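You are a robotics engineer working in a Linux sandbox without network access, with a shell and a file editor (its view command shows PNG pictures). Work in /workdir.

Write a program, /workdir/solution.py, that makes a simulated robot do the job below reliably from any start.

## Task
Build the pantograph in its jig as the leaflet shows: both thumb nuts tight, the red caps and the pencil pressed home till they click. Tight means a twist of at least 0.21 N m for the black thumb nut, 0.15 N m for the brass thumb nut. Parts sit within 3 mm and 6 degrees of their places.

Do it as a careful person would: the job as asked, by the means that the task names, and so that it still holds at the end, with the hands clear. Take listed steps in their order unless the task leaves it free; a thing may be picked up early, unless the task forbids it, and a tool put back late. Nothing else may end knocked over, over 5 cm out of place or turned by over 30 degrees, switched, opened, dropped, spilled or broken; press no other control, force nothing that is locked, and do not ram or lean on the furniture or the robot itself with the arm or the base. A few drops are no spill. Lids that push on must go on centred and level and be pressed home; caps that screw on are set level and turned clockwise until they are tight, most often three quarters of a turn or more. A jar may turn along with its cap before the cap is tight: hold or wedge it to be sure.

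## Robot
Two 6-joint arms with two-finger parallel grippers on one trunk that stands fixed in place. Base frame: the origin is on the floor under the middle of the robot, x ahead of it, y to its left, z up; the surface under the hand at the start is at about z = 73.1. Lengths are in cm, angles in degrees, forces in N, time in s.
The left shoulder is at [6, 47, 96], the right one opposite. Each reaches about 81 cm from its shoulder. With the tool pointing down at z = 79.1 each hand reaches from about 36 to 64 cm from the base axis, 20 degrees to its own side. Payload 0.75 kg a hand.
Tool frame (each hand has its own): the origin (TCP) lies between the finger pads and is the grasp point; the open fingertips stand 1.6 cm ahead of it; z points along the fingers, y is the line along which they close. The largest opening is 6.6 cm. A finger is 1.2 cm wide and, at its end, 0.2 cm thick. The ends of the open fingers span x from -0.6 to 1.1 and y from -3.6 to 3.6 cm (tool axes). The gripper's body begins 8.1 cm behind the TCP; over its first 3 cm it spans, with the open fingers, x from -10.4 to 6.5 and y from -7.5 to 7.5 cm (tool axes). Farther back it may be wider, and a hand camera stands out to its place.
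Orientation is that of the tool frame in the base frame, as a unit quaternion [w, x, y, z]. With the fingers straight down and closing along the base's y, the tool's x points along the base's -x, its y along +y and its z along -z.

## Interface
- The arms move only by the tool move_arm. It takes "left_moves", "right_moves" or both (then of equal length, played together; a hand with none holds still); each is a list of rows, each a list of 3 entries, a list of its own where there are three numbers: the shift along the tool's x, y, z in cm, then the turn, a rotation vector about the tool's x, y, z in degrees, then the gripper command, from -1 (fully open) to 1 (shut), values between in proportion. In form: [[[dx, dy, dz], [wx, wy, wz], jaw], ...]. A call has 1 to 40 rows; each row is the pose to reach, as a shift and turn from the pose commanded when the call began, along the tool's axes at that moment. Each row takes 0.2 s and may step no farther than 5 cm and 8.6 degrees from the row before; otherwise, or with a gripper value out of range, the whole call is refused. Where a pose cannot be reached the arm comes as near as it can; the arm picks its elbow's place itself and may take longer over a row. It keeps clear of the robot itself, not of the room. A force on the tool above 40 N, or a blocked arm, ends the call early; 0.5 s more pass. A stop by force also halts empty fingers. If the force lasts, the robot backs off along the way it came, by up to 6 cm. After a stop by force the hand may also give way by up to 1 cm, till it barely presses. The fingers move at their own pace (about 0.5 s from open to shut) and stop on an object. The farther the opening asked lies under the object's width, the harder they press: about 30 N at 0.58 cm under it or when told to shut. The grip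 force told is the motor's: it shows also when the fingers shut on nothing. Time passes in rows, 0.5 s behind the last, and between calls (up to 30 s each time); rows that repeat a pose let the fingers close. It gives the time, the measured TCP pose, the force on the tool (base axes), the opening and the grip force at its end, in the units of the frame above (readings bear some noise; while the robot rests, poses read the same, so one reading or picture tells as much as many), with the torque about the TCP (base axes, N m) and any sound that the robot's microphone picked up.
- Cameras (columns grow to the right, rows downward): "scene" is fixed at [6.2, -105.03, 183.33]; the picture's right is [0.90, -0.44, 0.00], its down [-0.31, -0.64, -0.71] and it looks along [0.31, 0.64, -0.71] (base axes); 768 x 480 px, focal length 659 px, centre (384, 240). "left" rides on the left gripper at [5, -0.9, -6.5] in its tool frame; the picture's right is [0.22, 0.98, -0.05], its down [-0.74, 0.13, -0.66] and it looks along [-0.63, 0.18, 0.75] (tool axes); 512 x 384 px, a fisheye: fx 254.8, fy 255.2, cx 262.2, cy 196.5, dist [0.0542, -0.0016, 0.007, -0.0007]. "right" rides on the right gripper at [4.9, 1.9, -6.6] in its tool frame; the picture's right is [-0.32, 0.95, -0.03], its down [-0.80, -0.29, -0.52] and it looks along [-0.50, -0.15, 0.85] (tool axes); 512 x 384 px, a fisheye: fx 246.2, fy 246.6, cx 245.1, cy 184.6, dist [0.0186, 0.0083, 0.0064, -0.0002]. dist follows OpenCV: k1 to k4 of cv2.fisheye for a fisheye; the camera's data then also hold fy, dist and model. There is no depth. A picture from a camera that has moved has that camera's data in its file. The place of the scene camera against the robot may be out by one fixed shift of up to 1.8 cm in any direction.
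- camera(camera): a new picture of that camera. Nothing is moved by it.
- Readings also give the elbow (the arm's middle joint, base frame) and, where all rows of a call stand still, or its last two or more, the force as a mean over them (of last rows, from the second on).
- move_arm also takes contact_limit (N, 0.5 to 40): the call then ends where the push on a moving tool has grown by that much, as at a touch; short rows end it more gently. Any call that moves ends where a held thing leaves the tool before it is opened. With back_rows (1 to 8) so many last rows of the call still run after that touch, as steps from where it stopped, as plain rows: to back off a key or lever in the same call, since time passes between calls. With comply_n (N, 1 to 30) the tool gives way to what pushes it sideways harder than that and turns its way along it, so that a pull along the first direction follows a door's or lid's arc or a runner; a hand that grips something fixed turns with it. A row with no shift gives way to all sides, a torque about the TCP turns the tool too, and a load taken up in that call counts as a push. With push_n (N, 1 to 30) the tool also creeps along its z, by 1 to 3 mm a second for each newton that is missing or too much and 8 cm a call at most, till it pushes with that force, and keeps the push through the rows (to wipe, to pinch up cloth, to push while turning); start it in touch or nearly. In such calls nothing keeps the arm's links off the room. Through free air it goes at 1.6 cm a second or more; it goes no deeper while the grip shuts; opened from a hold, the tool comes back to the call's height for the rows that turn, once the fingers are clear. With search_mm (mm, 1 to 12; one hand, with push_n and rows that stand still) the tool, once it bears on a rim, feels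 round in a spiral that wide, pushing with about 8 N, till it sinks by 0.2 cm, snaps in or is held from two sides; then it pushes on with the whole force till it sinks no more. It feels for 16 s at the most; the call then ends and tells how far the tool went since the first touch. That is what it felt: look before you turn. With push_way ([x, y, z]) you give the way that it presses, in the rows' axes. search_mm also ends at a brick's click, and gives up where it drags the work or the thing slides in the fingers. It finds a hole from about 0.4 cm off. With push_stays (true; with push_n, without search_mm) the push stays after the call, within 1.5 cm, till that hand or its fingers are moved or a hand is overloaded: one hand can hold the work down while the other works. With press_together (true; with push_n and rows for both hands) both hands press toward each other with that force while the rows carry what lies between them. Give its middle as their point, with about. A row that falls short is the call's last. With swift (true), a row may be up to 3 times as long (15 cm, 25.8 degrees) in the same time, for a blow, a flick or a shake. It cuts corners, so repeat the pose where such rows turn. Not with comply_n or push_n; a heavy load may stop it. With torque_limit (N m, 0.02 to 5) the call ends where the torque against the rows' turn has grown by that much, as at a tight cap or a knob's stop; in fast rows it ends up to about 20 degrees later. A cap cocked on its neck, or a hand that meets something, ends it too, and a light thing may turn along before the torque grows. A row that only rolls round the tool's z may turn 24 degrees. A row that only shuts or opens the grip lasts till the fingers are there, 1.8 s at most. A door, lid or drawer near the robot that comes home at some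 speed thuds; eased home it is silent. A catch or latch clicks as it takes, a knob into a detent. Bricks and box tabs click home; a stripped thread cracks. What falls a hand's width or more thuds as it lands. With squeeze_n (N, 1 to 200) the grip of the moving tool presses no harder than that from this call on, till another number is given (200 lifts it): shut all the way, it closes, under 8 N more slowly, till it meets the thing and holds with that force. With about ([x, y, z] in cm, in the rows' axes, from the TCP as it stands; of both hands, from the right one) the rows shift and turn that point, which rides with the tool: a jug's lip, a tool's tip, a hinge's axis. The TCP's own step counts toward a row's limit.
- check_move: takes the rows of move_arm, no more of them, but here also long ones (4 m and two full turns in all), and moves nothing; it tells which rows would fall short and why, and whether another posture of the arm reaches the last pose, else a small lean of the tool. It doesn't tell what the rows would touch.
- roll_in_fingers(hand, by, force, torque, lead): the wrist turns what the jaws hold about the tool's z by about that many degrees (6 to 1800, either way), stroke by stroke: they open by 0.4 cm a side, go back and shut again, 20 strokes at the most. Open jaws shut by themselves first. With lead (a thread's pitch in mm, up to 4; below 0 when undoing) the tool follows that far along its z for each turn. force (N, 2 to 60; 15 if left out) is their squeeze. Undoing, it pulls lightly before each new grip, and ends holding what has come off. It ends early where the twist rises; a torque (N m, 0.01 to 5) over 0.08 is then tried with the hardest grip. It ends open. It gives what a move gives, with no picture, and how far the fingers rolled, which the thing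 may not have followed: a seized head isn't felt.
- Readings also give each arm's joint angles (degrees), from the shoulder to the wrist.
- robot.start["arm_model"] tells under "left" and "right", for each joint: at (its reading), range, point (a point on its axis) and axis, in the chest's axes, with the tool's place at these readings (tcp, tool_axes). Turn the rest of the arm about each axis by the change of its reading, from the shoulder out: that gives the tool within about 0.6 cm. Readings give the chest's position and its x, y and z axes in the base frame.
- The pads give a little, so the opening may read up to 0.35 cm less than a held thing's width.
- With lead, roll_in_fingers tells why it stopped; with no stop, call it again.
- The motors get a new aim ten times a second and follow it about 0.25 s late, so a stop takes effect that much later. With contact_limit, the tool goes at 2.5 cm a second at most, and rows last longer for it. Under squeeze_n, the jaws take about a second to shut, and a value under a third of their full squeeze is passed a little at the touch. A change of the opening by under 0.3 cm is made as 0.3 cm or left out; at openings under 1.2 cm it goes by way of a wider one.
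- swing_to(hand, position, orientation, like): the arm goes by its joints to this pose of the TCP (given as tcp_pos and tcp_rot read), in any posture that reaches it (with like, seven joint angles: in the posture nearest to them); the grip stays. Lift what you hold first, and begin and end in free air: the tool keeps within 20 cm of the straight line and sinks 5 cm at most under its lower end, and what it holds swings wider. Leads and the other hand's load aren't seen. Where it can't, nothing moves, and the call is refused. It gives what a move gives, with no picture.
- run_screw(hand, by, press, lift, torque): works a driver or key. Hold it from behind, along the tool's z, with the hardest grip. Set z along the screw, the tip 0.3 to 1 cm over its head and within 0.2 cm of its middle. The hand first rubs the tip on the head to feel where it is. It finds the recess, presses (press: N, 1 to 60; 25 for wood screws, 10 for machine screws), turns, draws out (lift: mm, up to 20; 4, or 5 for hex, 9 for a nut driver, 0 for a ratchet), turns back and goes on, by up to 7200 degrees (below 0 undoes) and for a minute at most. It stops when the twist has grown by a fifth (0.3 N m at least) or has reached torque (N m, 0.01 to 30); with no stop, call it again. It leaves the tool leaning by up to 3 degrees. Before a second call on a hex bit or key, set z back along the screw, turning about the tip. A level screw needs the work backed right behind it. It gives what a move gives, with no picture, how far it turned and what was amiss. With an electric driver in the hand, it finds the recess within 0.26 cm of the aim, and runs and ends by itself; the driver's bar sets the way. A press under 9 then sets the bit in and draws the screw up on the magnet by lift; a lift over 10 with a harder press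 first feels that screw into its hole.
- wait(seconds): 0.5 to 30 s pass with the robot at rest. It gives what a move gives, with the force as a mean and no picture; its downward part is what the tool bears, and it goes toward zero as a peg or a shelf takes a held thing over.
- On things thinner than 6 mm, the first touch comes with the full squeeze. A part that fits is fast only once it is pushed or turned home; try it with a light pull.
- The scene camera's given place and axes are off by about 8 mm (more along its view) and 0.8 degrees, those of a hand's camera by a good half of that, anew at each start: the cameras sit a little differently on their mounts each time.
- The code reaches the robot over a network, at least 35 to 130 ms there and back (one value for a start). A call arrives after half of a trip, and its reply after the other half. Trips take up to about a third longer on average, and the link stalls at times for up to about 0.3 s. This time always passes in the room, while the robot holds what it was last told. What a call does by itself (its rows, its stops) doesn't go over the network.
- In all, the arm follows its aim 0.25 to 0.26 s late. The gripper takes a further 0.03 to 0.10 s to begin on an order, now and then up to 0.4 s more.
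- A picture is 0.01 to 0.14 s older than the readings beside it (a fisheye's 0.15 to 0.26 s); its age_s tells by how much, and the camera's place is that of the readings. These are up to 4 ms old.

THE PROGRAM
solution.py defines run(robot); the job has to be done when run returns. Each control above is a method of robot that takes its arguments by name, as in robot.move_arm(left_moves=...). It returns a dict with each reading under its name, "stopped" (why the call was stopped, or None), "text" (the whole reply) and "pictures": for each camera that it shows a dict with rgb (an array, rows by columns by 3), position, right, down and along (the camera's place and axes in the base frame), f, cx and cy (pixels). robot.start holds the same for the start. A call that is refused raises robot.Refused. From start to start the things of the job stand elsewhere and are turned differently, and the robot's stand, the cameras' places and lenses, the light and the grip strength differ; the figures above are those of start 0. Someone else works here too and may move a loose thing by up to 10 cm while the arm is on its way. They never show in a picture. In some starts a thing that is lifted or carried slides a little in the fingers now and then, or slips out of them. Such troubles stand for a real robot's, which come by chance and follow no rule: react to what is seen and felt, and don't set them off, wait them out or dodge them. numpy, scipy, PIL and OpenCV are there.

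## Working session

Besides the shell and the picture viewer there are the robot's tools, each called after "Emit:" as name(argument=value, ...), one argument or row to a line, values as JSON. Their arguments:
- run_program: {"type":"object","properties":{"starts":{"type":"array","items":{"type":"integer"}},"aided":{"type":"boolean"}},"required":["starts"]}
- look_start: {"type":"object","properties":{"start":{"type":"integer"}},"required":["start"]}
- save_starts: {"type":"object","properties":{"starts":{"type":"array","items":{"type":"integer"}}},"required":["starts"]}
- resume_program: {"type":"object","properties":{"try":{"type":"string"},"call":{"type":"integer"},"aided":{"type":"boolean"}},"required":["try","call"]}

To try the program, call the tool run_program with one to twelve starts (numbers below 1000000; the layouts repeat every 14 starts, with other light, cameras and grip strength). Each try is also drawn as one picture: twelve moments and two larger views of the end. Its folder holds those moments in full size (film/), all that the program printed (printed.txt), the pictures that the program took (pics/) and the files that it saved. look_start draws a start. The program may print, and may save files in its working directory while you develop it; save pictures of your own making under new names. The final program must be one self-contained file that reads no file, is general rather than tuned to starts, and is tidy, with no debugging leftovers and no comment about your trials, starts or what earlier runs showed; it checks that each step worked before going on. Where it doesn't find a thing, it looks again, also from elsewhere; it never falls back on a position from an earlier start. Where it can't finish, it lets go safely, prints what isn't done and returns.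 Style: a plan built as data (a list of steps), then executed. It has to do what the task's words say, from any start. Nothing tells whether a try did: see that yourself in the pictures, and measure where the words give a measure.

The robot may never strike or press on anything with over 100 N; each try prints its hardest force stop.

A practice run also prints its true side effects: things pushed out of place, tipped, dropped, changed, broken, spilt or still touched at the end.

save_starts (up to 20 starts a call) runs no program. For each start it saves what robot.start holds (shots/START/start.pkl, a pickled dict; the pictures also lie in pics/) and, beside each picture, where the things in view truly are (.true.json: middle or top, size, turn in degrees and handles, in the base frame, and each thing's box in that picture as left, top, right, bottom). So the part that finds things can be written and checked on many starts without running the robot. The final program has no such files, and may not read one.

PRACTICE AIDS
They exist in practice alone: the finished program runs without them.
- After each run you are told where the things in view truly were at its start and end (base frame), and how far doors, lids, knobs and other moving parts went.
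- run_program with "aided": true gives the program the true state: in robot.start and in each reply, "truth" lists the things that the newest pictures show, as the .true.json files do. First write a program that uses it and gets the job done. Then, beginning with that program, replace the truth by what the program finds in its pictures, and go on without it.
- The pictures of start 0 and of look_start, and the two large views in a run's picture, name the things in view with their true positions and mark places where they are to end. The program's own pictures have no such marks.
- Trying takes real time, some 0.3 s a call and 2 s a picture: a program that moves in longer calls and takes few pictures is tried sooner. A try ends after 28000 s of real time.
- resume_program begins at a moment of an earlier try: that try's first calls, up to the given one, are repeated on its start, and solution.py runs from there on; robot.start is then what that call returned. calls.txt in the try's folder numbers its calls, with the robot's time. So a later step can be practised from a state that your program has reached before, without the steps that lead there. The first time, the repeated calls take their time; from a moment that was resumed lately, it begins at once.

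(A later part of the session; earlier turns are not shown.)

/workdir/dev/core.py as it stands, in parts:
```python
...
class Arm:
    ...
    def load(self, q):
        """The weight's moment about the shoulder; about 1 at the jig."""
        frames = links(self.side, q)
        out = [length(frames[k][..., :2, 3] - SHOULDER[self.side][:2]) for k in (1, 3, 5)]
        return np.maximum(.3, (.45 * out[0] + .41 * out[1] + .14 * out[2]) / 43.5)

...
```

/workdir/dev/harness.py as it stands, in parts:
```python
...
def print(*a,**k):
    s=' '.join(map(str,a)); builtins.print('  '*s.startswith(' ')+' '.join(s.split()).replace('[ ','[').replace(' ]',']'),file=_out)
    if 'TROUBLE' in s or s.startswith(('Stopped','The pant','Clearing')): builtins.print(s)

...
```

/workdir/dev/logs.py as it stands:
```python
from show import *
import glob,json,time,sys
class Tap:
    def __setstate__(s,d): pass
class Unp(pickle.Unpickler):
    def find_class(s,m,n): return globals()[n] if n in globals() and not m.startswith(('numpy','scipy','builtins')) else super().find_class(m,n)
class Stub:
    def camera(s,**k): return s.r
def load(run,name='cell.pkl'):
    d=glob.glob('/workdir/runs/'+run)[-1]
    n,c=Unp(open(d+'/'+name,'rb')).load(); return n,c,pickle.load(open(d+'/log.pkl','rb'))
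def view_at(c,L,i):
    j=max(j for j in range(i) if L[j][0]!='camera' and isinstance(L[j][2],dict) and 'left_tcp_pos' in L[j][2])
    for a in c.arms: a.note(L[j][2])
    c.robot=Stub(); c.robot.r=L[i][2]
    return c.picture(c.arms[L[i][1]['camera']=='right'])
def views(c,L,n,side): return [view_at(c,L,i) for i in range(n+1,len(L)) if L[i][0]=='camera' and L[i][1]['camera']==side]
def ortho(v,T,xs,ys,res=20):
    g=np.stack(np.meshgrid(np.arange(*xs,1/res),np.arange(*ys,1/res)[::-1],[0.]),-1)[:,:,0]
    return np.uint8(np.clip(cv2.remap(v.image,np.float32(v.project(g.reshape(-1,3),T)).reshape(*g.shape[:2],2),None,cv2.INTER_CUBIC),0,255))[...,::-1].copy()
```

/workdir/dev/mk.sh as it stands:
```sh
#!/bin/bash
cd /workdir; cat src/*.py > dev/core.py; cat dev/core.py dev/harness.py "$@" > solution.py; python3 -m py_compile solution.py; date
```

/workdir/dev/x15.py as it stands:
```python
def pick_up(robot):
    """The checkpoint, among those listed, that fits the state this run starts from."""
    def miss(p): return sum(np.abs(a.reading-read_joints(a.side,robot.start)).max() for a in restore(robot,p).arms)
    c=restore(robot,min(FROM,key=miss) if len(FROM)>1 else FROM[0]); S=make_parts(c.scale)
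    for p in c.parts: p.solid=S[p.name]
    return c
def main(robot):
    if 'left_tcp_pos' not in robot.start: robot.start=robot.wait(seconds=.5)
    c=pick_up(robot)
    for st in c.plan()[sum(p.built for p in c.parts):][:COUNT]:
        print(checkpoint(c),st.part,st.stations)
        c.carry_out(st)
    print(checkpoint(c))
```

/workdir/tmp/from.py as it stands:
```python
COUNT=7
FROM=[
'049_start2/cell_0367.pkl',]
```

Emit:
run_program(
  starts=[70,71,72,73,74,75,76,77,78,79],
)

```text
start 70: the program ran to its end; ended at 1791 s after 880 calls; force stops 0; side effects: none; picture: runs/063_start70/film.png
truly, at the start (base frame, cm): anchor block middle [55.3, -42.8, 75.3], turned 87.0 degrees; tracer pin middle [47.1, -54.4, 75.6], turned -104.0 degrees; pivot pin middle [37.7, -37.4, 75.6], turned 173.0 degrees; pivot pin middle [39.0, -45.3, 75.6], turned -62.0 degrees; pivot pin middle [35.4, -49.3, 75.6], turned -35.0 degrees; anchor bar middle [60.8, 34.8, 74.9], turned -32.0 degrees; pencil bar middle [59.5, 30.5, 75.7], turned 147.0 degrees; short bar middle [51.1, 27.9, 74.9], turned 152.0 degrees; short bar middle [49.9, 23.8, 74.9], turned 147.0 degrees; black thumb nut middle [53.8, -49.4, 74.6], turned 120.0 degrees; brass thumb nut middle [47.5, -46.0, 74.6], turned 23.0 degrees; pivot cap middle [45.5, -39.5, 74.5], turned -75.0 degrees; pivot cap middle [43.8, -47.6, 74.5], turned -125.0 degrees; pivot cap middle [41.0, -54.3, 74.5], turned -140.0 degrees; green pencil middle [53.9, -56.1, 78.8], turned 166.0 degrees; parts board middle [46.6, -47.7, 75.8], turned -104.0 degrees
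truly, at the end (base frame, cm): anchor block middle [44.5, 7.1, 75.6], turned -88.0 degrees; tracer pin middle [45.4, -11.4, 75.9], turned -90.0 degrees; pivot pin middle [56.9, -20.2, 76.0], turned 4.0 degrees; anchor bar middle [56.0, -1.7, 75.9], turned -37.0 degrees; pencil bar middle [56.9, -20.2, 77.3], turned -137.0 degrees; short bar middle [50.7, -6.6, 76.5], turned 43.0 degrees; short bar middle [51.2, -15.9, 75.9], turned -37.0 degrees; black thumb nut middle [44.5, 7.1, 77.0], turned 156.0 degrees; brass thumb nut middle [45.4, -11.4, 77.7], turned -138.0 degrees; pivot cap middle [67.5, -10.3, 77.6], turned 91.0 degrees; pivot cap middle [56.0, -1.7, 77.6], turned 22.0 degrees; pivot cap middle [56.9, -20.2, 77.6], turned -118.0 degrees; green pencil middle [46.2, -29.9, 78.7], turned -172.0 degrees; parts board middle [46.6, -47.7, 75.8], turned -104.0 degrees
The pantograph is built.

start 71: the program ran to its end; ended at 1241 s after 558 calls; force stops 0; side effects: pg cap0 is still touched; picture: runs/063_start71/film.png
truly, at the start (base frame, cm): anchor block middle [46.1, -28.7, 74.2], turned 151.0 degrees; tracer pin middle [48.4, -41.8, 74.5], turned 29.0 degrees; pivot pin middle [34.2, -36.0, 74.6], turned 84.0 degrees; pivot pin middle [35.1, -41.1, 74.6], turned 103.0 degrees; pivot pin middle [37.5, -46.1, 74.6], turned -9.0 degrees; anchor bar middle [64.6, 43.0, 73.7], turned 163.0 degrees; pencil bar middle [63.4, 38.4, 74.5], turned 163.0 degrees; short bar middle [55.2, 36.4, 73.7], turned -10.0 degrees; short bar middle [53.9, 31.3, 73.7], turned 159.0 degrees; black thumb nut middle [50.0, -35.9, 73.5], turned -115.0 degrees; brass thumb nut middle [45.3, -38.4, 73.5], turned -116.0 degrees; pivot cap middle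 [35.2, -32.9, 73.4], turned 64.0 degrees; pivot cap middle [40.7, -40.7, 73.4], turned 116.0 degrees; pivot cap middle [44.3, -45.0, 73.4], turned -172.0 degrees; green pencil middle [54.3, -38.2, 77.6], turned -149.0 degrees; parts board middle [43.3, -37.4, 74.7], turned -59.0 degrees
truly, at the end (base frame, cm): anchor block middle [46.4, 16.6, 74.5], turned -92.0 degrees; tracer pin middle [45.8, -1.9, 74.8], turned 88.0 degrees; pivot pin middle [67.8, -2.7, 74.9], turned -179.0 degrees; pivot pin middle [57.1, 6.9, 74.9], turned 50.0 degrees; pivot pin middle [56.4, -11.5, 74.9], turned 28.0 degrees; anchor bar middle [57.1, 6.9, 74.8], turned -42.0 degrees; pencil bar middle [56.4, -11.5, 76.2], turned -142.0 degrees; short bar middle [51.4, 2.5, 75.4], turned -141.0 degrees; short bar middle [51.0, -6.7, 74.8], turned 139.0 degrees; black thumb nut middle [50.0, -35.9, 73.5], turned -115.0 degrees; brass thumb nut middle [45.3, -38.4, 73.5], turned -116.0 degrees; pivot cap middle [35.8, -47.4, 104.4], turned 122.0 degrees; pivot cap middle [40.7, -40.7, 73.4], turned 116.0 degrees; pivot cap middle [44.3, -45.0, 73.4], turned -172.0 degrees; green pencil middle [54.3, -38.2, 77.6], turned -149.0 degrees; parts board middle [43.3, -37.5, 74.7], turned -59.0 degrees
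   TROUBLE ['apex'] the red cap does not sit as it should
   TROUBLE ['apex'] the red cap is nowhere to be seen
   TROUBLE ['apex'] the red cap is nowhere to be seen
   TROUBLE ['apex'] the red cap is nowhere to be seen
   TROUBLE ['apex'] the red cap is nowhere to be seen
   TROUBLE ['apex'] the red cap is nowhere to be seen
   TROUBLE ['apex'] no grasp takes the red cap to its place
   TROUBLE ['apex'] no grasp takes the red cap to its place
Stopped: no grasp takes the red cap to its place

start 72: the program ran to its end; ended at 1342 s after 630 calls; force stops 0; side effects: none; picture: runs/063_start72/film.png
truly, at the start (base frame, cm): anchor block middle [72.4, -33.1, 74.6], turned -126.0 degrees; tracer pin middle [64.0, -43.3, 74.8], turned 71.0 degrees; pivot pin middle [58.9, -31.7, 74.9], turned 148.0 degrees; pivot pin middle [56.5, -32.9, 74.9], turned 11.0 degrees; pivot pin middle [54.4, -37.7, 74.9], turned -144.0 degrees; anchor bar middle [37.9, 40.2, 74.3], turned 179.0 degrees; pencil bar middle [39.0, 33.6, 75.0], turned -171.0 degrees; short bar middle [34.3, 28.6, 74.3], turned 15.0 degrees; short bar middle [36.4, 24.0, 74.3], turned -161.0 degrees; black thumb nut middle [69.0, -41.1, 73.9], turned -176.0 degrees; brass thumb nut middle [66.1, -38.1, 73.9], turned -10.0 degrees; pivot cap middle [62.3, -32.7, 73.8], turned -97.0 degrees; pivot cap middle [58.9, -35.9, 73.8], turned -167.0 degrees; pivot cap middle [57.3, -41.3, 73.8], turned -101.0 degrees; green pencil middle [70.0, -45.6, 77.7], turned 159.0 degrees; parts board middle [64.3, -37.1, 75.0], turned -111.0 degrees
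truly, at the end (base frame, cm): anchor block middle [46.4, 17.2, 74.9], turned -87.0 degrees; tracer pin middle [47.3, 0.1, 75.1], turned 93.0 degrees; anchor bar middle [56.9, 9.2, 75.1], turned -37.0 degrees; pencil bar middle [57.8, -7.9, 76.4], turned -137.0 degrees; short bar middle [52.2, 4.6, 75.7], turned -136.0 degrees; short bar middle [52.6, -3.9, 75.1], turned -37.0 degrees; black thumb nut middle [68.9, -41.1, 73.9], turned -177.0 degrees; brass thumb nut middle [8.7, -15.6, 5.8], turned 84.0 degrees; pivot cap middle [67.5, 1.2, 76.7], turned -58.0 degrees; pivot cap middle [56.9, 9.1, 76.7], turned -95.0 degrees; pivot cap middle [57.8, -7.9, 76.7], turned -69.0 degrees; green pencil middle [30.2, -14.1, 73.2], turned -60.0 degrees; parts board middle [40.9, 33.7, 73.3], turned -72.0 degrees
   TROUBLE ['tracer'] the brass thumb nut does not sit as it should
   TROUBLE ['tracer'] no grasp takes the brass thumb nut to its place
   TROUBLE ['tracer'] no grasp takes the brass thumb nut to its place
   TROUBLE ['tracer'] no grasp takes the brass thumb nut to its place
   TROUBLE ['tracer'] no grasp takes the brass thumb nut to its place
   TROUBLE ['tracer'] no grasp takes the brass thumb nut to its place
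   TROUBLE ['tracer'] no grasp takes the brass thumb nut to its place
   TROUBLE ['tracer'] no grasp takes the brass thumb nut to its place
Stopped: no grasp takes the brass thumb nut to its place

start 73: the program ran to its end; ended at 1734 s after 759 calls; force stops 0; side effects: none; picture: runs/063_start73/film.png
truly, at the start (base frame, cm): anchor block middle [53.5, -21.3, 74.4], turned 110.0 degrees; tracer pin middle [61.3, -33.5, 74.7], turned 145.0 degrees; pivot pin middle [43.3, -35.2, 74.7], turned 137.0 degrees; pivot pin middle [51.7, -37.6, 74.7], turned -95.0 degrees; pivot pin middle [55.9, -39.9, 74.7], turned -127.0 degrees; anchor bar middle [61.6, 46.6, 74.1], turned 6.0 degrees; pencil bar middle [62.1, 40.4, 74.8], turned 180.0 degrees; short bar middle [56.0, 36.5, 74.1], turned 4.0 degrees; short bar middle [57.2, 31.2, 74.1], turned -176.0 degrees; black thumb nut middle [59.7, -25.9, 73.7], turned 78.0 degrees; brass thumb nut middle [57.8, -31.6, 73.7], turned -150.0 degrees; pivot cap middle [49.8, -32.0, 73.6], turned -59.0 degrees; pivot cap middle [52.5, -33.9, 73.6], turned -84.0 degrees; pivot cap middle [56.6, -37.3, 73.6], turned -84.0 degrees; green pencil middle [65.1, -28.3, 77.6], turned -125.0 degrees; parts board middle [55.3, -31.7, 74.8], turned -35.0 degrees
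truly, at the end (base frame, cm): anchor block middle [44.5, 21.1, 74.7], turned 95.0 degrees; anchor bar middle [55.6, 13.5, 74.9], turned -35.0 degrees; pencil bar middle [57.1, -3.7, 76.2], turned -134.0 degrees; short bar middle [50.8, 8.7, 75.5], turned -134.0 degrees; short bar middle [51.6, 0.1, 74.9], turned 145.0 degrees; black thumb nut middle [44.5, 21.1, 76.0], turned 39.0 degrees; brass thumb nut middle [46.1, 3.9, 76.5], turned 82.0 degrees; pivot cap middle [66.5, 5.8, 76.5], turned 89.0 degrees; pivot cap middle [55.6, 13.5, 76.5], turned -6.0 degrees; pivot cap middle [57.1, -3.7, 76.5], turned -63.0 degrees; green pencil middle [47.8, -13.2, 77.5], turned 137.0 degrees; parts board middle [55.4, -31.7, 74.8], turned -35.0 degrees; parts board middle [63.4, 39.9, 73.1], turned -82.0 degrees
   TROUBLE ['pencil'] the pencil does not sit as it should
The pantograph is built.

start 74: the program ran to its end; ended at 1669 s after 868 calls; force stops 0; side effects: none; picture: runs/063_start74/film.png
truly, at the start (base frame, cm): anchor block middle [70.5, -39.8, 75.1], turned -89.0 degrees; tracer pin middle [60.6, -51.8, 75.4], turned 77.0 degrees; pivot pin middle [52.8, -38.1, 75.4], turned -18.0 degrees; pivot pin middle [51.5, -41.0, 75.4], turned -149.0 degrees; pivot pin middle [51.2, -45.8, 75.4], turned 131.0 degrees; anchor bar middle [52.6, 37.8, 74.8], turned 2.0 degrees; pencil bar middle [53.8, 33.3, 75.5], turned 178.0 degrees; short bar middle [47.8, 26.1, 74.8], turned 175.0 degrees; short bar middle [47.9, 21.5, 74.8], turned 6.0 degrees; black thumb nut middle [65.5, -49.3, 74.4], turned 107.0 degrees; brass thumb nut middle [60.8, -43.9, 74.4], turned -83.0 degrees; pivot cap middle [58.2, -37.6, 74.4], turned 49.0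 degrees; pivot cap middle [54.8, -44.0, 74.4], turned 138.0 degrees; pivot cap middle [54.9, -50.9, 74.4], turned 40.0 degrees; green pencil middle [66.9, -53.8, 78.4], turned 163.0 degrees; parts board middle [60.4, -45.4, 75.6], turned -107.0 degrees
truly, at the end (base frame, cm): anchor block middle [44.4, 8.9, 75.4], turned -84.0 degrees; tracer pin middle [46.4, -8.7, 75.7], turned 96.0 degrees; pivot pin middle [57.8, -16.3, 75.7], turned 157.0 degrees; anchor bar middle [55.9, 1.3, 75.7], turned -34.0 degrees; pencil bar middle [57.8, -16.3, 77.0], turned -134.0 degrees; short bar middle [51.2, -3.6, 76.3], turned 46.0 degrees; short bar middle [52.1, -12.5, 75.7], turned 146.0 degrees; black thumb nut middle [44.4, 8.9, 76.7], turned 121.0 degrees; brass thumb nut middle [46.4, -8.7, 77.4], turned 13.0 degrees; pivot cap middle [67.3, -6.4, 77.3], turned -2.0 degrees; pivot cap middle [55.9, 1.3, 77.3], turned 180.0 degrees; pivot cap middle [57.8, -16.3, 77.3], turned 73.0 degrees; green pencil middle [48.3, -26.2, 78.4], turned -176.0 degrees; parts board middle [60.5, -45.4, 75.6], turned -107.0 degrees; parts board middle [54.1, 30.2, 73.8], turned -82.0 degrees
   TROUBLE ['tracer', 'right'] the short bar does not sit as it should
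The pantograph is built.

start 75: the program ran to its end; ended at 2245 s after 1020 calls; force stops 0; side effects: none; picture: runs/063_start75/film.png
truly, at the start (base frame, cm): anchor block middle [63.4, -32.1, 74.6], turned 23.0 degrees; tracer pin middle [57.6, -41.7, 74.9], turned 0.0 degrees; pivot pin middle [46.9, -28.0, 74.9], turned -27.0 degrees; pivot pin middle [48.9, -34.7, 74.9], turned 133.0 degrees; pivot pin middle [48.4, -40.5, 74.9], turned -147.0 degrees; anchor bar middle [46.7, 41.0, 74.2], turned 21.0 degrees; pencil bar middle [46.4, 36.6, 74.9], turned -160.0 degrees; short bar middle [42.2, 28.9, 74.2], turned -160.0 degrees; short bar middle [43.3, 23.6, 74.2], turned -149.0 degrees; black thumb nut middle [63.5, -38.7, 73.9], turned -85.0 degrees; brass thumb nut middle [56.6, -38.3, 73.9], turned 110.0 degrees; pivot cap middle [51.4, -27.9, 73.8], turned 17.0 degrees; pivot cap middle [52.8, -33.6, 73.8], turned -42.0 degrees; pivot cap middle [52.9, -42.0, 73.8], turned 163.0 degrees; green pencil middle [64.2, -42.1, 77.8], turned 177.0 degrees; parts board middle [49.1, 33.5, 73.2], turned -76.0 degrees
truly, at the end (base frame, cm): anchor block middle [45.3, 16.4, 74.9], turned 91.0 degrees; tracer pin middle [46.1, -1.2, 75.2], turned -1.0 degrees; anchor bar middle [56.2, 8.1, 75.1], turned -38.0 degrees; pencil bar middle [56.9, -9.6, 76.5], turned -138.0 degrees; short bar middle [51.1, 3.5, 75.7], turned 43.0 degrees; short bar middle [51.5, -5.3, 75.1], turned 143.0 degrees; black thumb nut middle [45.3, 16.4, 76.2], turned -73.0 degrees; brass thumb nut middle [46.1, -1.2, 76.8], turned 166.0 degrees; pivot cap middle [67.0, -0.3, 76.8], turned -26.0 degrees; pivot cap middle [56.2, 8.0, 76.8], turned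 76.0 degrees; pivot cap middle [56.9, -9.5, 76.8], turned -158.0 degrees; green pencil middle [46.8, -18.8, 77.8], turned -141.0 degrees; parts board middle [49.1, 33.5, 73.2], turned -76.0 degrees; parts board middle [55.9, -35.6, 75.0], turned -93.0 degrees
   TROUBLE ['apex', 'pencil'] the pencil bar slipped from the fingers
The pantograph is built.

start 76: the program ran to its end; ended at 1920 s after 843 calls; force stops 0; side effects: none; picture: runs/063_start76/film.png
truly, at the start (base frame, cm): anchor block middle [61.2, -28.2, 74.5], turned 138.0 degrees; tracer pin middle [60.4, -40.0, 74.8], turned -66.0 degrees; pivot pin middle [43.7, -32.0, 74.8], turned 98.0 degrees; pivot pin middle [46.3, -38.6, 74.8], turned -134.0 degrees; pivot pin middle [49.0, -41.3, 74.8], turned 143.0 degrees; anchor bar middle [52.8, 40.9, 74.0], turned 165.0 degrees; pencil bar middle [51.9, 35.6, 74.8], turned 166.0 degrees; short bar middle [44.6, 32.2, 74.0], turned 179.0 degrees; short bar middle [43.1, 27.1, 74.0], turned 176.0 degrees; black thumb nut middle [65.5, -33.5, 73.8], turned 69.0 degrees; brass thumb nut middle [58.6, -33.6, 73.8], turned -96.0 degrees; pivot cap middle [49.0, -29.7, 73.7], turned 141.0 degrees; pivot cap middle [50.2, -36.4, 73.7], turned -127.0 degrees; pivot cap middle [55.1, -43.4, 73.7], turned 97.0 degrees; green pencil middle [66.7, -37.5, 77.9], turned -159.0 degrees; parts board middle [56.1, -34.9, 75.0], turned -69.0 degrees
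truly, at the end (base frame, cm): anchor block middle [46.1, 14.7, 74.8], turned 87.0 degrees; tracer pin middle [45.4, -3.6, 75.1], turned -5.0 degrees; pivot pin middle [55.9, -13.2, 75.1], turned 169.0 degrees; anchor bar middle [56.7, 5.0, 75.1], turned -42.0 degrees; pencil bar middle [56.0, -13.2, 76.5], turned -142.0 degrees; short bar middle [51.1, 0.7, 75.7], turned 38.0 degrees; short bar middle [50.7, -8.4, 75.1], turned -42.0 degrees; black thumb nut middle [46.1, 14.7, 76.2], turned -112.0 degrees; brass thumb nut middle [45.4, -3.6, 76.8], turned -56.0 degrees; pivot cap middle [67.2, -4.4, 76.8], turned 45.0 degrees; pivot cap middle [56.7, 5.1, 76.8], turned 166.0 degrees; pivot cap middle [55.9, -13.2, 76.8], turned 124.0 degrees; green pencil middle [44.8, -21.9, 77.8], turned -114.0 degrees; parts board middle [51.9, 33.1, 73.0], turned -102.0 degrees; parts board middle [56.2, -34.9, 75.0], turned -68.0 degrees
   TROUBLE ['right'] the pivot pin does not sit as it should
   TROUBLE ['anchor', 'apex'] the anchor bar slipped from the fingers
   TROUBLE ['apex'] the red cap does not sit as it should
   TROUBLE ['apex'] the red cap does not sit as it should
The pantograph is built.

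start 77: the program ran to its end; ended at 1693 s after 745 calls; force stops 0; side effects: none; picture: runs/063_start77/film.png
truly, at the start (base frame, cm): anchor block middle [65.0, -32.8, 75.0], turned -22.0 degrees; tracer pin middle [62.5, -47.2, 75.2], turned -77.0 degrees; pivot pin middle [47.6, -38.6, 75.3], turned 178.0 degrees; pivot pin middle [51.6, -46.3, 75.3], turned 76.0 degrees; pivot pin middle [53.3, -50.6, 75.3], turned -142.0 degrees; anchor bar middle [40.1, 34.7, 74.4], turned 177.0 degrees; pencil bar middle [40.2, 30.9, 75.2], turned 177.0 degrees; short bar middle [32.4, 25.5, 74.4], turned 0.0 degrees; short bar middle [32.9, 20.6, 74.4], turned -8.0 degrees; black thumb nut middle [68.0, -41.7, 74.2], turned 131.0 degrees; brass thumb nut middle [60.2, -40.9, 74.2], turned -113.0 degrees; pivot cap middle [53.1, -37.3, 74.2], turned 94.0 degrees; pivot cap middle [53.2, -41.9, 74.2], turned 13.0 degrees; pivot cap middle [56.1, -48.9, 74.2], turned 153.0 degrees; green pencil middle [69.1, -45.7, 78.3], turned -167.0 degrees; parts board middle [59.1, -41.6, 75.4], turned -77.0 degrees
truly, at the end (base frame, cm): anchor block middle [43.2, 9.7, 75.3], turned 92.0 degrees; tracer pin middle [44.2, -8.2, 75.6], turned 0.0 degrees; anchor bar middle [54.3, 1.3, 75.5], turned -37.0 degrees; pencil bar middle [55.2, -16.5, 76.9], turned -137.0 degrees; short bar middle [49.3, -3.4, 76.1], turned -137.0 degrees; short bar middle [49.7, -12.4, 75.5], turned 144.0 degrees; brass thumb nut middle [44.2, -8.2, 77.2], turned 50.0 degrees; pivot cap middle [65.4, -6.9, 77.2], turned -172.0 degrees; pivot cap middle [54.3, 1.3, 77.2], turned 45.0 degrees; pivot cap middle [55.3, -16.5, 77.2], turned -172.0 degrees; green pencil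 middle [45.1, -26.0, 78.2], turned -153.0 degrees; parts board middle [40.4, 27.7, 73.5], turned -94.0 degrees; parts board middle [59.3, -41.7, 75.4], turned -77.0 degrees
   TROUBLE ['apex'] the red cap is not where it was
The pantograph is built.

start 78: the program ran to its end; ended at 1711 s after 835 calls; force stops 0; side effects: none; picture: runs/063_start78/film.png
truly, at the start (base frame, cm): anchor block middle [67.6, -36.5, 74.8], turned -82.0 degrees; tracer pin middle [60.6, -45.4, 75.0], turned -106.0 degrees; pivot pin middle [53.0, -33.8, 75.1], turned -115.0 degrees; pivot pin middle [50.9, -39.1, 75.1], turned 3.0 degrees; pivot pin middle [52.5, -41.8, 75.1], turned -105.0 degrees; anchor bar middle [51.4, 40.8, 74.4], turned -175.0 degrees; pencil bar middle [52.5, 36.1, 75.1], turned -171.0 degrees; short bar middle [46.5, 29.6, 74.4], turned -3.0 degrees; short bar middle [47.5, 24.7, 74.4], turned -174.0 degrees; black thumb nut middle [67.0, -43.2, 74.1], turned -151.0 degrees; brass thumb nut middle [60.5, -39.8, 74.1], turned -21.0 degrees; pivot cap middle [58.0, -34.5, 74.0], turned 38.0 degrees; pivot cap middle [57.0, -37.3, 74.0], turned 61.0 degrees; pivot cap middle [55.9, -45.6, 74.0], turned 136.0 degrees; green pencil middle [66.6, -47.1, 77.9], turned 164.0 degrees; parts board middle [60.3, -39.3, 75.2], turned -106.0 degrees
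truly, at the end (base frame, cm): anchor block middle [46.4, 13.9, 75.1], turned -91.0 degrees; tracer pin middle [46.1, -2.8, 75.3], turned -91.0 degrees; anchor bar middle [56.3, 5.3, 75.3], turned -42.0 degrees; pencil bar middle [55.8, -11.5, 76.6], turned -141.0 degrees; short bar middle [51.2, 1.2, 75.9], turned -141.0 degrees; short bar middle [51.0, -7.1, 75.3], turned -41.0 degrees; black thumb nut middle [46.4, 13.9, 76.3], turned 86.0 degrees; brass thumb nut middle [46.1, -2.8, 76.9], turned -11.0 degrees; pivot cap middle [66.0, -3.3, 76.9], turned 154.0 degrees; pivot cap middle [56.3, 5.2, 76.9], turned -171.0 degrees; pivot cap middle [55.9, -11.5, 76.9], turned 175.0 degrees; green pencil middle [45.7, -19.6, 77.8], turned -161.0 degrees; parts board middle [53.4, 33.8, 73.4], turned -81.0 degrees; parts board middle [60.2, -39.3, 75.2], turned -106.0 degrees
The pantograph is built.

start 79: the program ran to its end; ended at 1797 s after 823 calls; force stops 2, the hardest at 42 N; side effects: none; picture: runs/063_start79/film.png
truly, at the start (base frame, cm): anchor block middle [46.3, -32.0, 74.1], turned 160.0 degrees; tracer pin middle [36.3, -39.4, 74.4], turned -125.0 degrees; pivot pin middle [35.4, -23.0, 74.4], turned 37.0 degrees; pivot pin middle [31.0, -30.4, 74.4], turned -125.0 degrees; pivot pin middle [27.6, -33.5, 74.4], turned -100.0 degrees; anchor bar middle [49.7, 36.3, 74.0], turned 164.0 degrees; pencil bar middle [49.8, 30.6, 74.6], turned 163.0 degrees; short bar middle [41.2, 28.6, 74.0], turned -10.0 degrees; short bar middle [41.2, 23.9, 74.0], turned 161.0 degrees; black thumb nut middle [42.4, -38.1, 73.5], turned -73.0 degrees; brass thumb nut middle [40.2, -32.9, 73.5], turned -109.0 degrees; pivot cap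 middle [38.5, -26.0, 73.4], turned 167.0 degrees; pivot cap middle [34.3, -31.9, 73.4], turned -137.0 degrees; pivot cap middle [30.9, -36.6, 73.4], turned -78.0 degrees; green pencil middle [41.2, -42.9, 77.1], turned 145.0 degrees; parts board middle [38.0, -33.8, 74.5], turned -125.0 degrees
truly, at the end (base frame, cm): anchor block middle [44.2, 8.6, 74.4], turned 94.0 degrees; tracer pin middle [45.6, -7.3, 74.7], turned -87.0 degrees; anchor bar middle [54.4, 1.5, 74.6], turned -35.0 degrees; pencil bar middle [55.8, -14.5, 75.9], turned -135.0 degrees; short bar middle [50.1, -2.8, 75.2], turned -135.0 degrees; short bar middle [50.7, -10.9, 74.6], turned -35.0 degrees; black thumb nut middle [44.2, 8.6, 75.6], turned -33.0 degrees; brass thumb nut middle [45.6, -7.3, 76.2], turned -20.0 degrees; pivot cap middle [64.6, -5.6, 76.1], turned -119.0 degrees; pivot cap middle [54.5, 1.5, 76.1], turned -32.0 degrees; pivot cap middle [55.8, -14.5, 76.3], turned -65.0 degrees; green pencil middle [46.9, -23.3, 77.1], turned 155.0 degrees; parts board middle [38.0, -33.9, 74.5], turned -125.0 degrees; parts board middle [48.9, 29.4, 73.0], turned -103.0 degrees
   TROUBLE ['right'] the red cap does not sit as it should
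   TROUBLE ['right'] the red cap does not sit as it should
The pantograph is built.
```

```bash
cd /workdir; grep -c ADRIFT runs/063_*/trace.txt | tr '\n' ' '; grep -H "heard" runs/063_*/trace.txt | grep -v "'heard: snap'\]" | cut -c1-170; echo; awk '/red cap \[.right/{p=1} /brass/{p=0} /pencil \[.pencil/{p=1} p' runs/063_start79/trace.txt | cut -c1-150
```

```text
runs/063_start70/trace.txt:0 runs/063_start71/trace.txt:0 runs/063_start72/trace.txt:0 runs/063_start73/trace.txt:1 runs/063_start74/trace.txt:0 runs/063_start75/trace.txt:1 runs/063_start76/trace.txt:0 runs/063_start77/trace.txt:0 runs/063_start78/trace.txt:0 runs/063_start79/trace.txt:0 runs/063_start72/trace.txt:  [595] move_arm: None ['heard: thud']

410 red cap ['right']
  picked right w 1.37/1.46 m 0.88 lean 5 [0.03 0.04 0.27] [0.03 0.03 0.31]
  grip [0.07 -0.01 0.02 -0.04 -1.35 -0.] m 0.72 [33.1 59.8 45. 0.4 71. -0.1] 0
  settled [-0.08 -0.04 0.25] [0.1 -0.4 -0.1] [16. -2. -2.]
  pecked [-0.14 0. -0.31] [0. -0.6 0.] [16. -1. -1.]
  pecked [-0.08 0.01 -0.33] [0. -0.8 0.1] [8. -1. 0.]
  lower [-0.07 -0.02 -0.03] [-0.1 -1.1 0.1] [6. 0. -0.]
  seated True 0.79 69 [0. -0.03 0.02 0.82 -1.64 0.21]
  touch right [33.3 55.6 54.9 0.2 59.8 0.] [0.08 0.02 0.05]
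  F5 0.0 0.0 [0.06 -0.02 -0.02] [11. 0. 8.]
  F10 -1.0 0.0 [-0.15 -0.04 -0.07] [1. 0. 12.]
  F14 1.3 0.1 [-0.09 -0.02 -0.08] [3. -0. 15.]
  F18 2.7 0.2 [-0.03 0.02 -0.1] [1. -1. 20.]
  F22 3.1 0.1 [-0.03 0.02 -0.12] [-1. -1. 24.]
  F26 3.6 0.1 [0.03 0.04 -0.15] [10. -0. 28.]
  F29 3.2 0.0 [-0.09 0.04 -0.15] [-6. -0. 32.]
  [443] move_arm: stopped in row 5 (right hand): the force on the tool passed its limit at 42 N (the readings are from after the stop); the commanded 
  F32 4.5 -0.1 [0.02 0.14 -0.01] [-5. 1. 4.]
  seated True 0.81 67 [0.08 0.03 0.11 1.69 -1.48 -0.23]
  TROUBLE ['right'] the red cap does not sit as it should
  seated True 0.85 117 [0.06 0.02 -0. 0.09 -0.73 -0.6]
  touch right [33.3 55.5 55.1 0.2 59.3 0.1] [0.04 -0.01 0.06]
  F5 0.0 0.0 [0.05 -0.03 -0.02] [14. -0. 11.]
  F10 -0.7 0.1 [-0.16 -0.02 -0.05] [0. 0. 13.]
  F14 1.6 0.1 [-0.04 -0.05 -0.09] [1. -1. 18.]
  F18 2.2 0.3 [0.03 -0.03 -0.11] [12. -1. 23.]
  F22 1.7 0.3 [-0.03 -0.01 -0.12] [-1. -1. 27.]
  F26 2.2 0.4 [-0.01 0.03 -0.15] [7. -1. 33.]
  F29 2.4 0.3 [-0.01 0.03 -0.15] [10. 0. 36.]
  seated True 0.78 68 [0.09 0.02 0.11 1.41 -1.3 0.2]
  TROUBLE ['right'] the red cap does not sit as it should
  seated True 0.83 125 [0.07 0.01 0.02 -0.12 -0.77 0.14]
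  touch right [33.2 55.5 55.2 0.1 59. -0.1] [0.1 -0.09 0.04]
  F5 0.0 0.0 [0.05 -0.15 -0.03] [11. -1. 10.]
  F10 -0.7 0.4 [-0.21 -0.03 -0.06] [2. -1. 14.]
  F14 2.4 0.5 [-0.05 0.03 -0.09] [2. -0. 15.]
  F18 3.2 0.4 [0. 0.03 -0.14] [9. -1. 21.]
  F22 3.2 0.3 [-0.01 0.03 -0.14] [10. 1. 25.]
  F26 3.3 0.2 [-0.03 0.04 -0.16] [13. -1. 30.]
  [484] move_arm: stopped in row 4 (right hand): the force on the tool passed its limit at 41 N (the readings are from after the stop); the commanded 
  F29 3.7 0.1 [-0.01 -0.07 -0.06] [-5. -1. 6.]
  [485] move_arm: None ['heard: snap']
  seated True 0.81 68 [0.06 0.07 0.13 0.59 -1.47 0.04]
767 pencil ['pencil']
  picked right w 0.56/0.65 m 0.75 lean 0 [-0.03 0.01 5.44] [-0. 0. 5.43]
  grip [0.04 -0.02 -0.02 0.29 -0.19 0.6] m 0.55 [30.2 36.5 77.8 0.4 71.5 -0.2] 0
  settled [-0.18 0.06 0.31] [0.2 3.1 0.2] [2. -1. 1.]
  pecked [-0.07 -0.02 -0.06] [-0. 2.5 0.2] [4. -1. 3.]
  pecked [-0.1 0.04 -0.62] [0.1 2. 0.1] [5. 0. 2.]
  lower [0.08 -0.02 0.52] [0. 1.1 -0.1] [5. -0. 7.]
  lower [-0.02 0. -0.05] [-0.1 0.5 0.1] [7. -0. 11.]
  seated True 0.56 146 [-0.04 0.11 -0.05 -0.08 0.08 -0.62]
  picked right w 0.56/0.65 m 0.67 lean 0 [0.01 0. 5.38] [0. 0. 5.43]
  touch left [-43.3 58.5 53. -0.6 40.5 -0.] [0.15 -0.04 0.14]
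  F5 0.0 0.0 [-0.11 0.03 -0.08] [1. -0. 7.]
  [809] move_arm: None ['heard: snap']
  F10 1.6 -0.1 [0. 0.04 -0.2] [3. 0. 11.]
  seated True 0.64 126 [-0.12 0.08 0.07 -0.19 -0.08 -0.33]
819 end
The pantograph is built.
cpu 64 calls 823
```

```bash
cd /workdir && awk '/red cap \[.apex/{p=1} p' runs/063_start71/trace.txt | cut -c1-150 | head -40; echo; awk '/red cap \[.right/{p=1} p' runs/063_start72/trace.txt | cut -c1-150 | tail -n +8| head -60
```

```text
335 red cap ['apex']
  picked right w 1.60/1.68 m 0.79 lean 54 [-0.01 -0.27 1.13] [-0.01 -0.17 1.06]
  grip [-0.06 0.01 -0.05 0.33 -0.19 -0.52] m 0.64 [35.5 69.2 35.4 -1.3 23.2 0.7] 0
  settled [-0.08 -0.04 0.36] [0. 2.5 -0.1] [-11. -0. 0.]
  pecked [-0.04 0.05 -0.05] [0.1 1.2 0.3] [18. 1. -1.]
  pecked [0.1 0. -0.04] [0.1 -0.3 0.2] [18. -0. -0.]
  settled [-0.19 -0.04 0.39] [-0.1 2.5 0.2] [-10. -1. -0.]
  pecked [-0.06 0.05 -0.06] [-0.2 0.8 -0.2] [20. 1. -1.]
  pecked [0.11 0.05 -0.02] [-0.1 -0.6 -0.1] [18. 1. -0.]
  settled [-0.18 0. 0.44] [0.2 2.1 -0.3] [-9. -2. -1.]
  pecked [-0.01 0.03 -0.05] [0. -0. -0.1] [18. 0. -2.]
  pecked [0.03 -0.03 -0.12] [-0. -1.1 -0.1] [19. 1. -1.]
  settled [-0.09 -0.09 0.12] [0. 0.4 0.2] [15. 0. -3.]
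  pecked [-0.01 -0.17 0.03] [0.1 -0.5 -0.1] [14. -0. -3.]
  pecked [-0.14 -0.12 -0.76] [0. -1.9 0.1] [12. -0. -4.]
  seated True 0.75 90 [0.04 0.04 -0.03 0.21 -1.82 -0.01]
  touch right [35.3 68.2 44.4 -3.8 10.7 3.6] [-0.04 -0.15 0.18]
  F5 0.0 0.0 [0.1 -0.06 0.13] [6. 1. 6.]
  F10 -1.6 0.2 [-0.02 -0.06 -0.] [5. 0. 13.]
  F14 -1.3 0.3 [-0.66 0.55 -1.54] [-6. -1. 15.]
  seated False 0.45 67 [0. 0. 0.1 0. 0. 0.]
  TROUBLE ['apex'] the red cap does not sit as it should
  seated False 0.28 90 [0. 0. 0.1 0. 0. 0.]
  TROUBLE ['apex'] the red cap is nowhere to be seen
  seated False 0.15 83 [0. 0. 0.1 0. 0. 0.]
  TROUBLE ['apex'] the red cap is nowhere to be seen
  seated False 0.36 56 [0. 0. 0.1 0. 0. 0.]
  TROUBLE ['apex'] the red cap is nowhere to be seen
  seated False 0.32 61 [0. 0. 0.1 0. 0. 0.]
  TROUBLE ['apex'] the red cap is nowhere to be seen
  seated False 0.35 59 [0. 0. 0.1 0. 0. 0.]
  TROUBLE ['apex'] the red cap is nowhere to be seen
  seated False 0.35 79 [0. 0. 0.1 0. 0. 0.]
  TROUBLE ['apex'] no grasp takes the red cap to its place
  TROUBLE ['apex'] no grasp takes the red cap to its place
Stopped: no grasp takes the red cap to its place
Not done: red cap at apex, red cap at left, red cap at right, brass thumb nut at tracer, black thumb nut at anchor, pencil at pencil
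cpu 102 calls 558

  seated True 0.79 81 [0.11 -0.01 0.01 0.56 -1.12 0.56]
  touch right [36.7 56.1 54.1 -0.5 45.2 0.3] [0.05 0.04 0.11]
  [559] move_arm: None ['heard: snap']
  F5 0.0 0.0 [-0.1 0.03 -0.04] [-2. -1. 6.]
  seated True 0.80 76 [0.07 0. 0.03 0.29 -0.77 -0.01]
563 brass thumb nut ['tracer']
  picked right w 2.35/2.41 m 0.81 lean 14 [0.02 0. 0.5] [0.13 0.02 0.46]
  grip [-0.14 0.01 0.08 -0.27 -1. -0.28] m 0.63 [48.6 58.6 46.1 -0. 62.1 -0.1] 0
  settled [-0.09 0.05 0.81] [-0. 1. -0.1] [-11. 0. -2.]
  pecked [0.06 0.01 0.03] [0.2 -0.2 -0.1] [16. 1. 4.]
  pecked [0.16 -0.03 0.04] [0.1 -0.8 -0.2] [15. -0. 3.]
  tug [0.12 0.34 0.03]
  settled [-0.06 0.08 0.55] [0.2 0. -0.] [11. 0. -2.]
  pecked [-0.04 0.03 0.09] [0.1 -0.4 0.] [13. -1. -0.]
  pecked [0.11 0.02 0.03] [0. -1.3 0.] [6. 0. 2.]
  tug [0.15 0.29 0.03]
  [595] move_arm: None ['heard: thud']
  seated False 0.13 201 [0. 0. 0.1 0. 0. 0.]
  TROUBLE ['tracer'] the brass thumb nut does not sit as it should
  seated False 0.19 211 [0. 0. 0.1 0. 0. 0.]
  TROUBLE ['tracer'] no grasp takes the brass thumb nut to its place
  TROUBLE ['tracer'] no grasp takes the brass thumb nut to its place
  TROUBLE ['tracer'] no grasp takes the brass thumb nut to its place
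  TROUBLE ['tracer'] no grasp takes the brass thumb nut to its place
  TROUBLE ['tracer'] no grasp takes the brass thumb nut to its place
  TROUBLE ['tracer'] no grasp takes the brass thumb nut to its place
  TROUBLE ['tracer'] no grasp takes the brass thumb nut to its place
Stopped: no grasp takes the brass thumb nut to its place
Not done: brass thumb nut at tracer, black thumb nut at anchor, pencil at pencil
cpu 75 calls 630
```

```bash
cd /workdir && ls runs/063_start79 runs/063_start79/film | tr '\n' ' '; ls runs/063_start79/pics | tail -4; python3 - <<'E'
import pickle
L=pickle.load(open('/workdir/runs/063_start79/log.pkl','rb'))
for i in (443,484,485): print(i,[l for l in L[i][2]['text'].split('\n') if not l.startswith(('left_','chest','right_el','right_j','right_ft','right_gr','right_tcp_rot'))])
E
grep -E "^[0-9]+ |  F[0-9]|snap" runs/063_start79/trace.txt | sed -n 10,32p | cut -c1-90
```

```text
runs/063_start79: calls.txt cell_0078.pkl cell_0100.pkl cell_0119.pkl cell_0140.pkl cell_0164.pkl cell_0185.pkl cell_0210.pkl cell_0249.pkl cell_0285.pkl cell_0323.pkl cell_0371.pkl cell_0410.pkl cell_0487.pkl cell_0599.pkl cell_0767.pkl cell_0819.pkl film film.png log.pkl pics printed.txt snaps.pkl solution.py trace.txt  runs/063_start79/film: 00_0s.png 01_46s.png 02_118s.png 03_197s.png 04_289s.png 05_411s.png 06_632s.png 07_878s.png 08_1080s.png 09_1270s.png 10_1564s.png 11_1797s.png 877_left.json
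877_left.png
878_right.json
878_right.png
443 ['clock: 942.6', 'right_tcp_pos: [56.02, -14.09, 78.66]', 'right_force: [-5.0, -1.6, 4.0]', "right joints allow a turn about the tool's z of: [170.0, -170.0]", 'stops so far: 1, the hardest at 42 N', 'stopped in row 5 (right hand): the force on the tool passed its limit at 42 N (the readings are from after the stop); the commanded pose is now the measured one']
484 ['clock: 1013.5', 'right_tcp_pos: [56.18, -14.22, 78.6]', 'right_force: [-3.8, -3.2, 6.4]', "right joints allow a turn about the tool's z of: [170.0, -170.0]", 'stops so far: 2, the hardest at 42 N', 'stopped in row 4 (right hand): the force on the tool passed its limit at 41 N (the readings are from after the stop); the commanded pose is now the measured one']
485 ['clock: 1015.7', 'right_tcp_pos: [56.34, -14.09, 81.61]', 'right_force: [-4.7, -2.9, -3.9]', "right joints allow a turn about the tool's z of: [170.0, -170.0]", 'heard: snap', 'stops so far: 2, the hardest at 42 N']
323 red cap ['apex']
  F5 0.0 0.0 [0.13 0.06 0.11] [8. -0. 6.]
  F10 -2.0 -0.1 [-0.04 0.06 0.04] [8. 1. 12.]
  [367] move_arm: None ['heard: snap']
  F14 -1.4 -0.3 [-0.05 0.01 -0.05] [8. 1. 15.]
371 red cap ['left']
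  F5 0.0 0.0 [-0.04 -0.11 0.09] [-2. -1. 6.]
  F10 0.7 0.3 [-0.01 -0. -0.04] [7. -0. 14.]
  F14 0.8 0.3 [-0.09 0.03 -0.08] [3. -1. 18.]
  [405] move_arm: None ['heard: snap']
  F18 2.1 0.2 [-0.05 0.02 -0.11] [5. -0. 18.]
410 red cap ['right']
  F5 0.0 0.0 [0.06 -0.02 -0.02] [11. 0. 8.]
  F10 -1.0 0.0 [-0.15 -0.04 -0.07] [1. 0. 12.]
  F14 1.3 0.1 [-0.09 -0.02 -0.08] [3. -0. 15.]
  F18 2.7 0.2 [-0.03 0.02 -0.1] [1. -1. 20.]
  F22 3.1 0.1 [-0.03 0.02 -0.12] [-1. -1. 24.]
  F26 3.6 0.1 [0.03 0.04 -0.15] [10. -0. 28.]
  F29 3.2 0.0 [-0.09 0.04 -0.15] [-6. -0. 32.]
  F32 4.5 -0.1 [0.02 0.14 -0.01] [-5. 1. 4.]
  F5 0.0 0.0 [0.05 -0.03 -0.02] [14. -0. 11.]
  F10 -0.7 0.1 [-0.16 -0.02 -0.05] [0. 0. 13.]
  F14 1.6 0.1 [-0.04 -0.05 -0.09] [1. -1. 18.]
```

View /workdir/runs/063_start79/film.png

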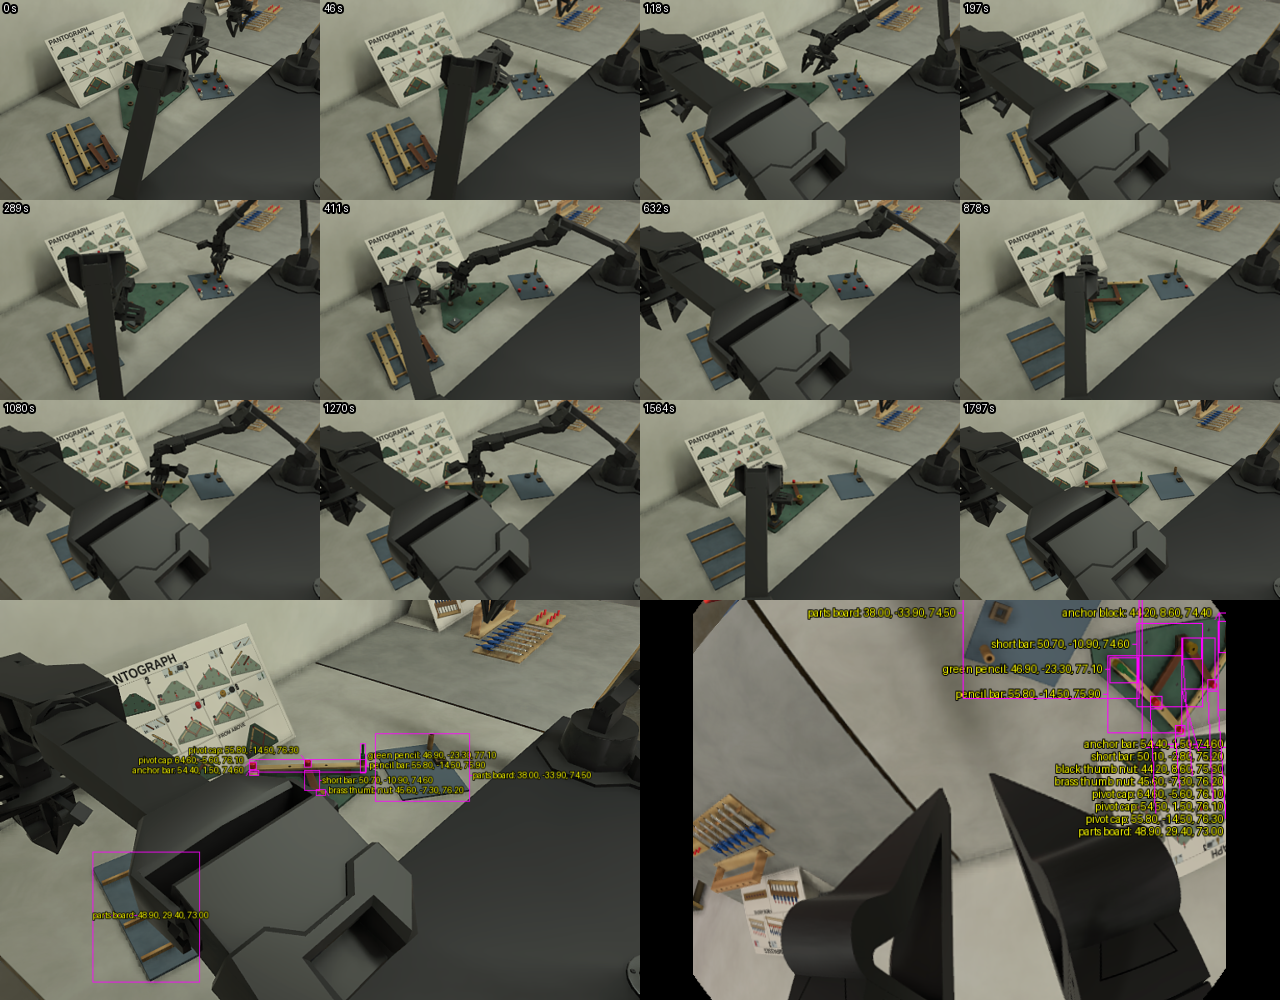

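```bash
cd /workdir && cat dev/from.sh; ls dev | tr '\n' ' '; python3 - <<'E'
import pickle
L=pickle.load(open('/workdir/runs/062_start65/log.pkl','rb'))
for nm,k,r in L[::-1]:
    if isinstance(r,dict) and r.get('truth'):
        for t in r['truth']:
            if t['name']=='pivot cap': print(t)
        break
E
cat dev/sn.py
```

```text
#!/bin/bash
# [X=script] from.sh COUNT 027_start13:417 ...
cd /workdir; n=$1; shift; (echo "COUNT=$n"; echo "FROM=["; for a in "$@"; do printf "'%s/cell_%04d.pkl'," ${a%:*} ${a#*:}; done; echo "]") > tmp/from.py; dev/mk.sh dev/x15.py $X tmp/from.py
calls.py caps.py col1.py core.py crops.py data.py dims.json ed.py fing1.py fit1.pkl fit1.py fit2.pkl fit2.py fit3.pkl fit3.py fit3b.py from.sh harness.py jigpos.py kin1.pkl kin1.py kin2.pkl kin2.py kin3.py kp.py lag.py last.sh logs.py mk.sh models.py mont.py moved.py nuts.py over.py palm1.py palm2.py pecks.py pics.py plot.py press.py rack1.py shape.py show.py sn.py sum.py t1.py t10.py t2.py t3.py t30.py t31.py t32.py t33.py t34.py t4.py t5.py t6.py t7.py t8.py t9.py tips.py tr.sh truth.py util.py vis.py x10.py x11.py x12.py x13.py x14.py x15.py x16.py x17.py x18.py x2.py x20.py x21.py x22.py x23.py x24.py x25.py x26.py x27.py x3.py x4.py x5.py x6.py x7.py x8.py x9.py xlib.py ylib.py {'name': 'pivot cap', 'centre': [64.7, -5.7, 76.1], 'size': [1.4, 1.4, 1.3], 'yaw': -81.0, 'tilt': 0, 'foot_top_z': [75.5, 76.8]}
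{'name': 'pivot cap', 'centre': [54.4, 1.4, 76.1], 'size': [1.4, 1.4, 1.3], 'yaw': -40.0, 'tilt': 0, 'foot_top_z': [75.5, 76.8]}
{'name': 'pivot cap', 'centre': [55.9, -14.4, 76.1], 'size': [1.4, 1.4, 1.3], 'yaw': -62.0, 'tilt': 0, 'foot_top_z': [75.5, 76.8]}
"""sn.py run [name] : list snaps; sn.py run i j k .. : draw them"""
from logs import *
def mkview(t):
    im,free,T,f,cn,b,w=t; v=View(dict(f=f[0],fy=f[1],cx=cn[0],cy=cn[1],dist=b[:-1][::-1],rgb=im),T); v.image=np.float32(im); v.free=free; v.balance(w); return v
def snaps(run): return pickle.load(open(glob.glob('/workdir/runs/'+run+'*')[0]+'/snaps.pkl','rb'))
if __name__=='__main__':
    S=snaps(sys.argv[1]); a=sys.argv[2:]
    if not a or not a[0].isdigit():
        print(' | '.join('%d n%d %s %s %.2f'%(i,s['n'],s['tag'],'' if a else s['name'],s['match']) for i,s in enumerate(S) if not a or a[0]==s['name']))
    else:
        import os
        k=int(os.environ.get('K',3)); W=int(os.environ.get('W',400)); ims=[]
        for i in map(int,a):
            s=S[i]; so=make_parts(s['scale'])[s['name']]
            for t in s['views'][-int(os.environ.get('N',2)):]:
                v=mkview(t); im=canvas(v,float(os.environ.get('G',.8)),k)
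                if not os.environ.get('RAW'): draw(im,v,so,s['T'],k=k)
                ims.append(crop(im,v.project(np.array(eval(os.environ['AT']),float) if 'AT' in os.environ else so.middle,s['T'])*k,W))
        montage(ims,int(os.environ.get('C',4)),'/workdir/tmp/m.png')
```

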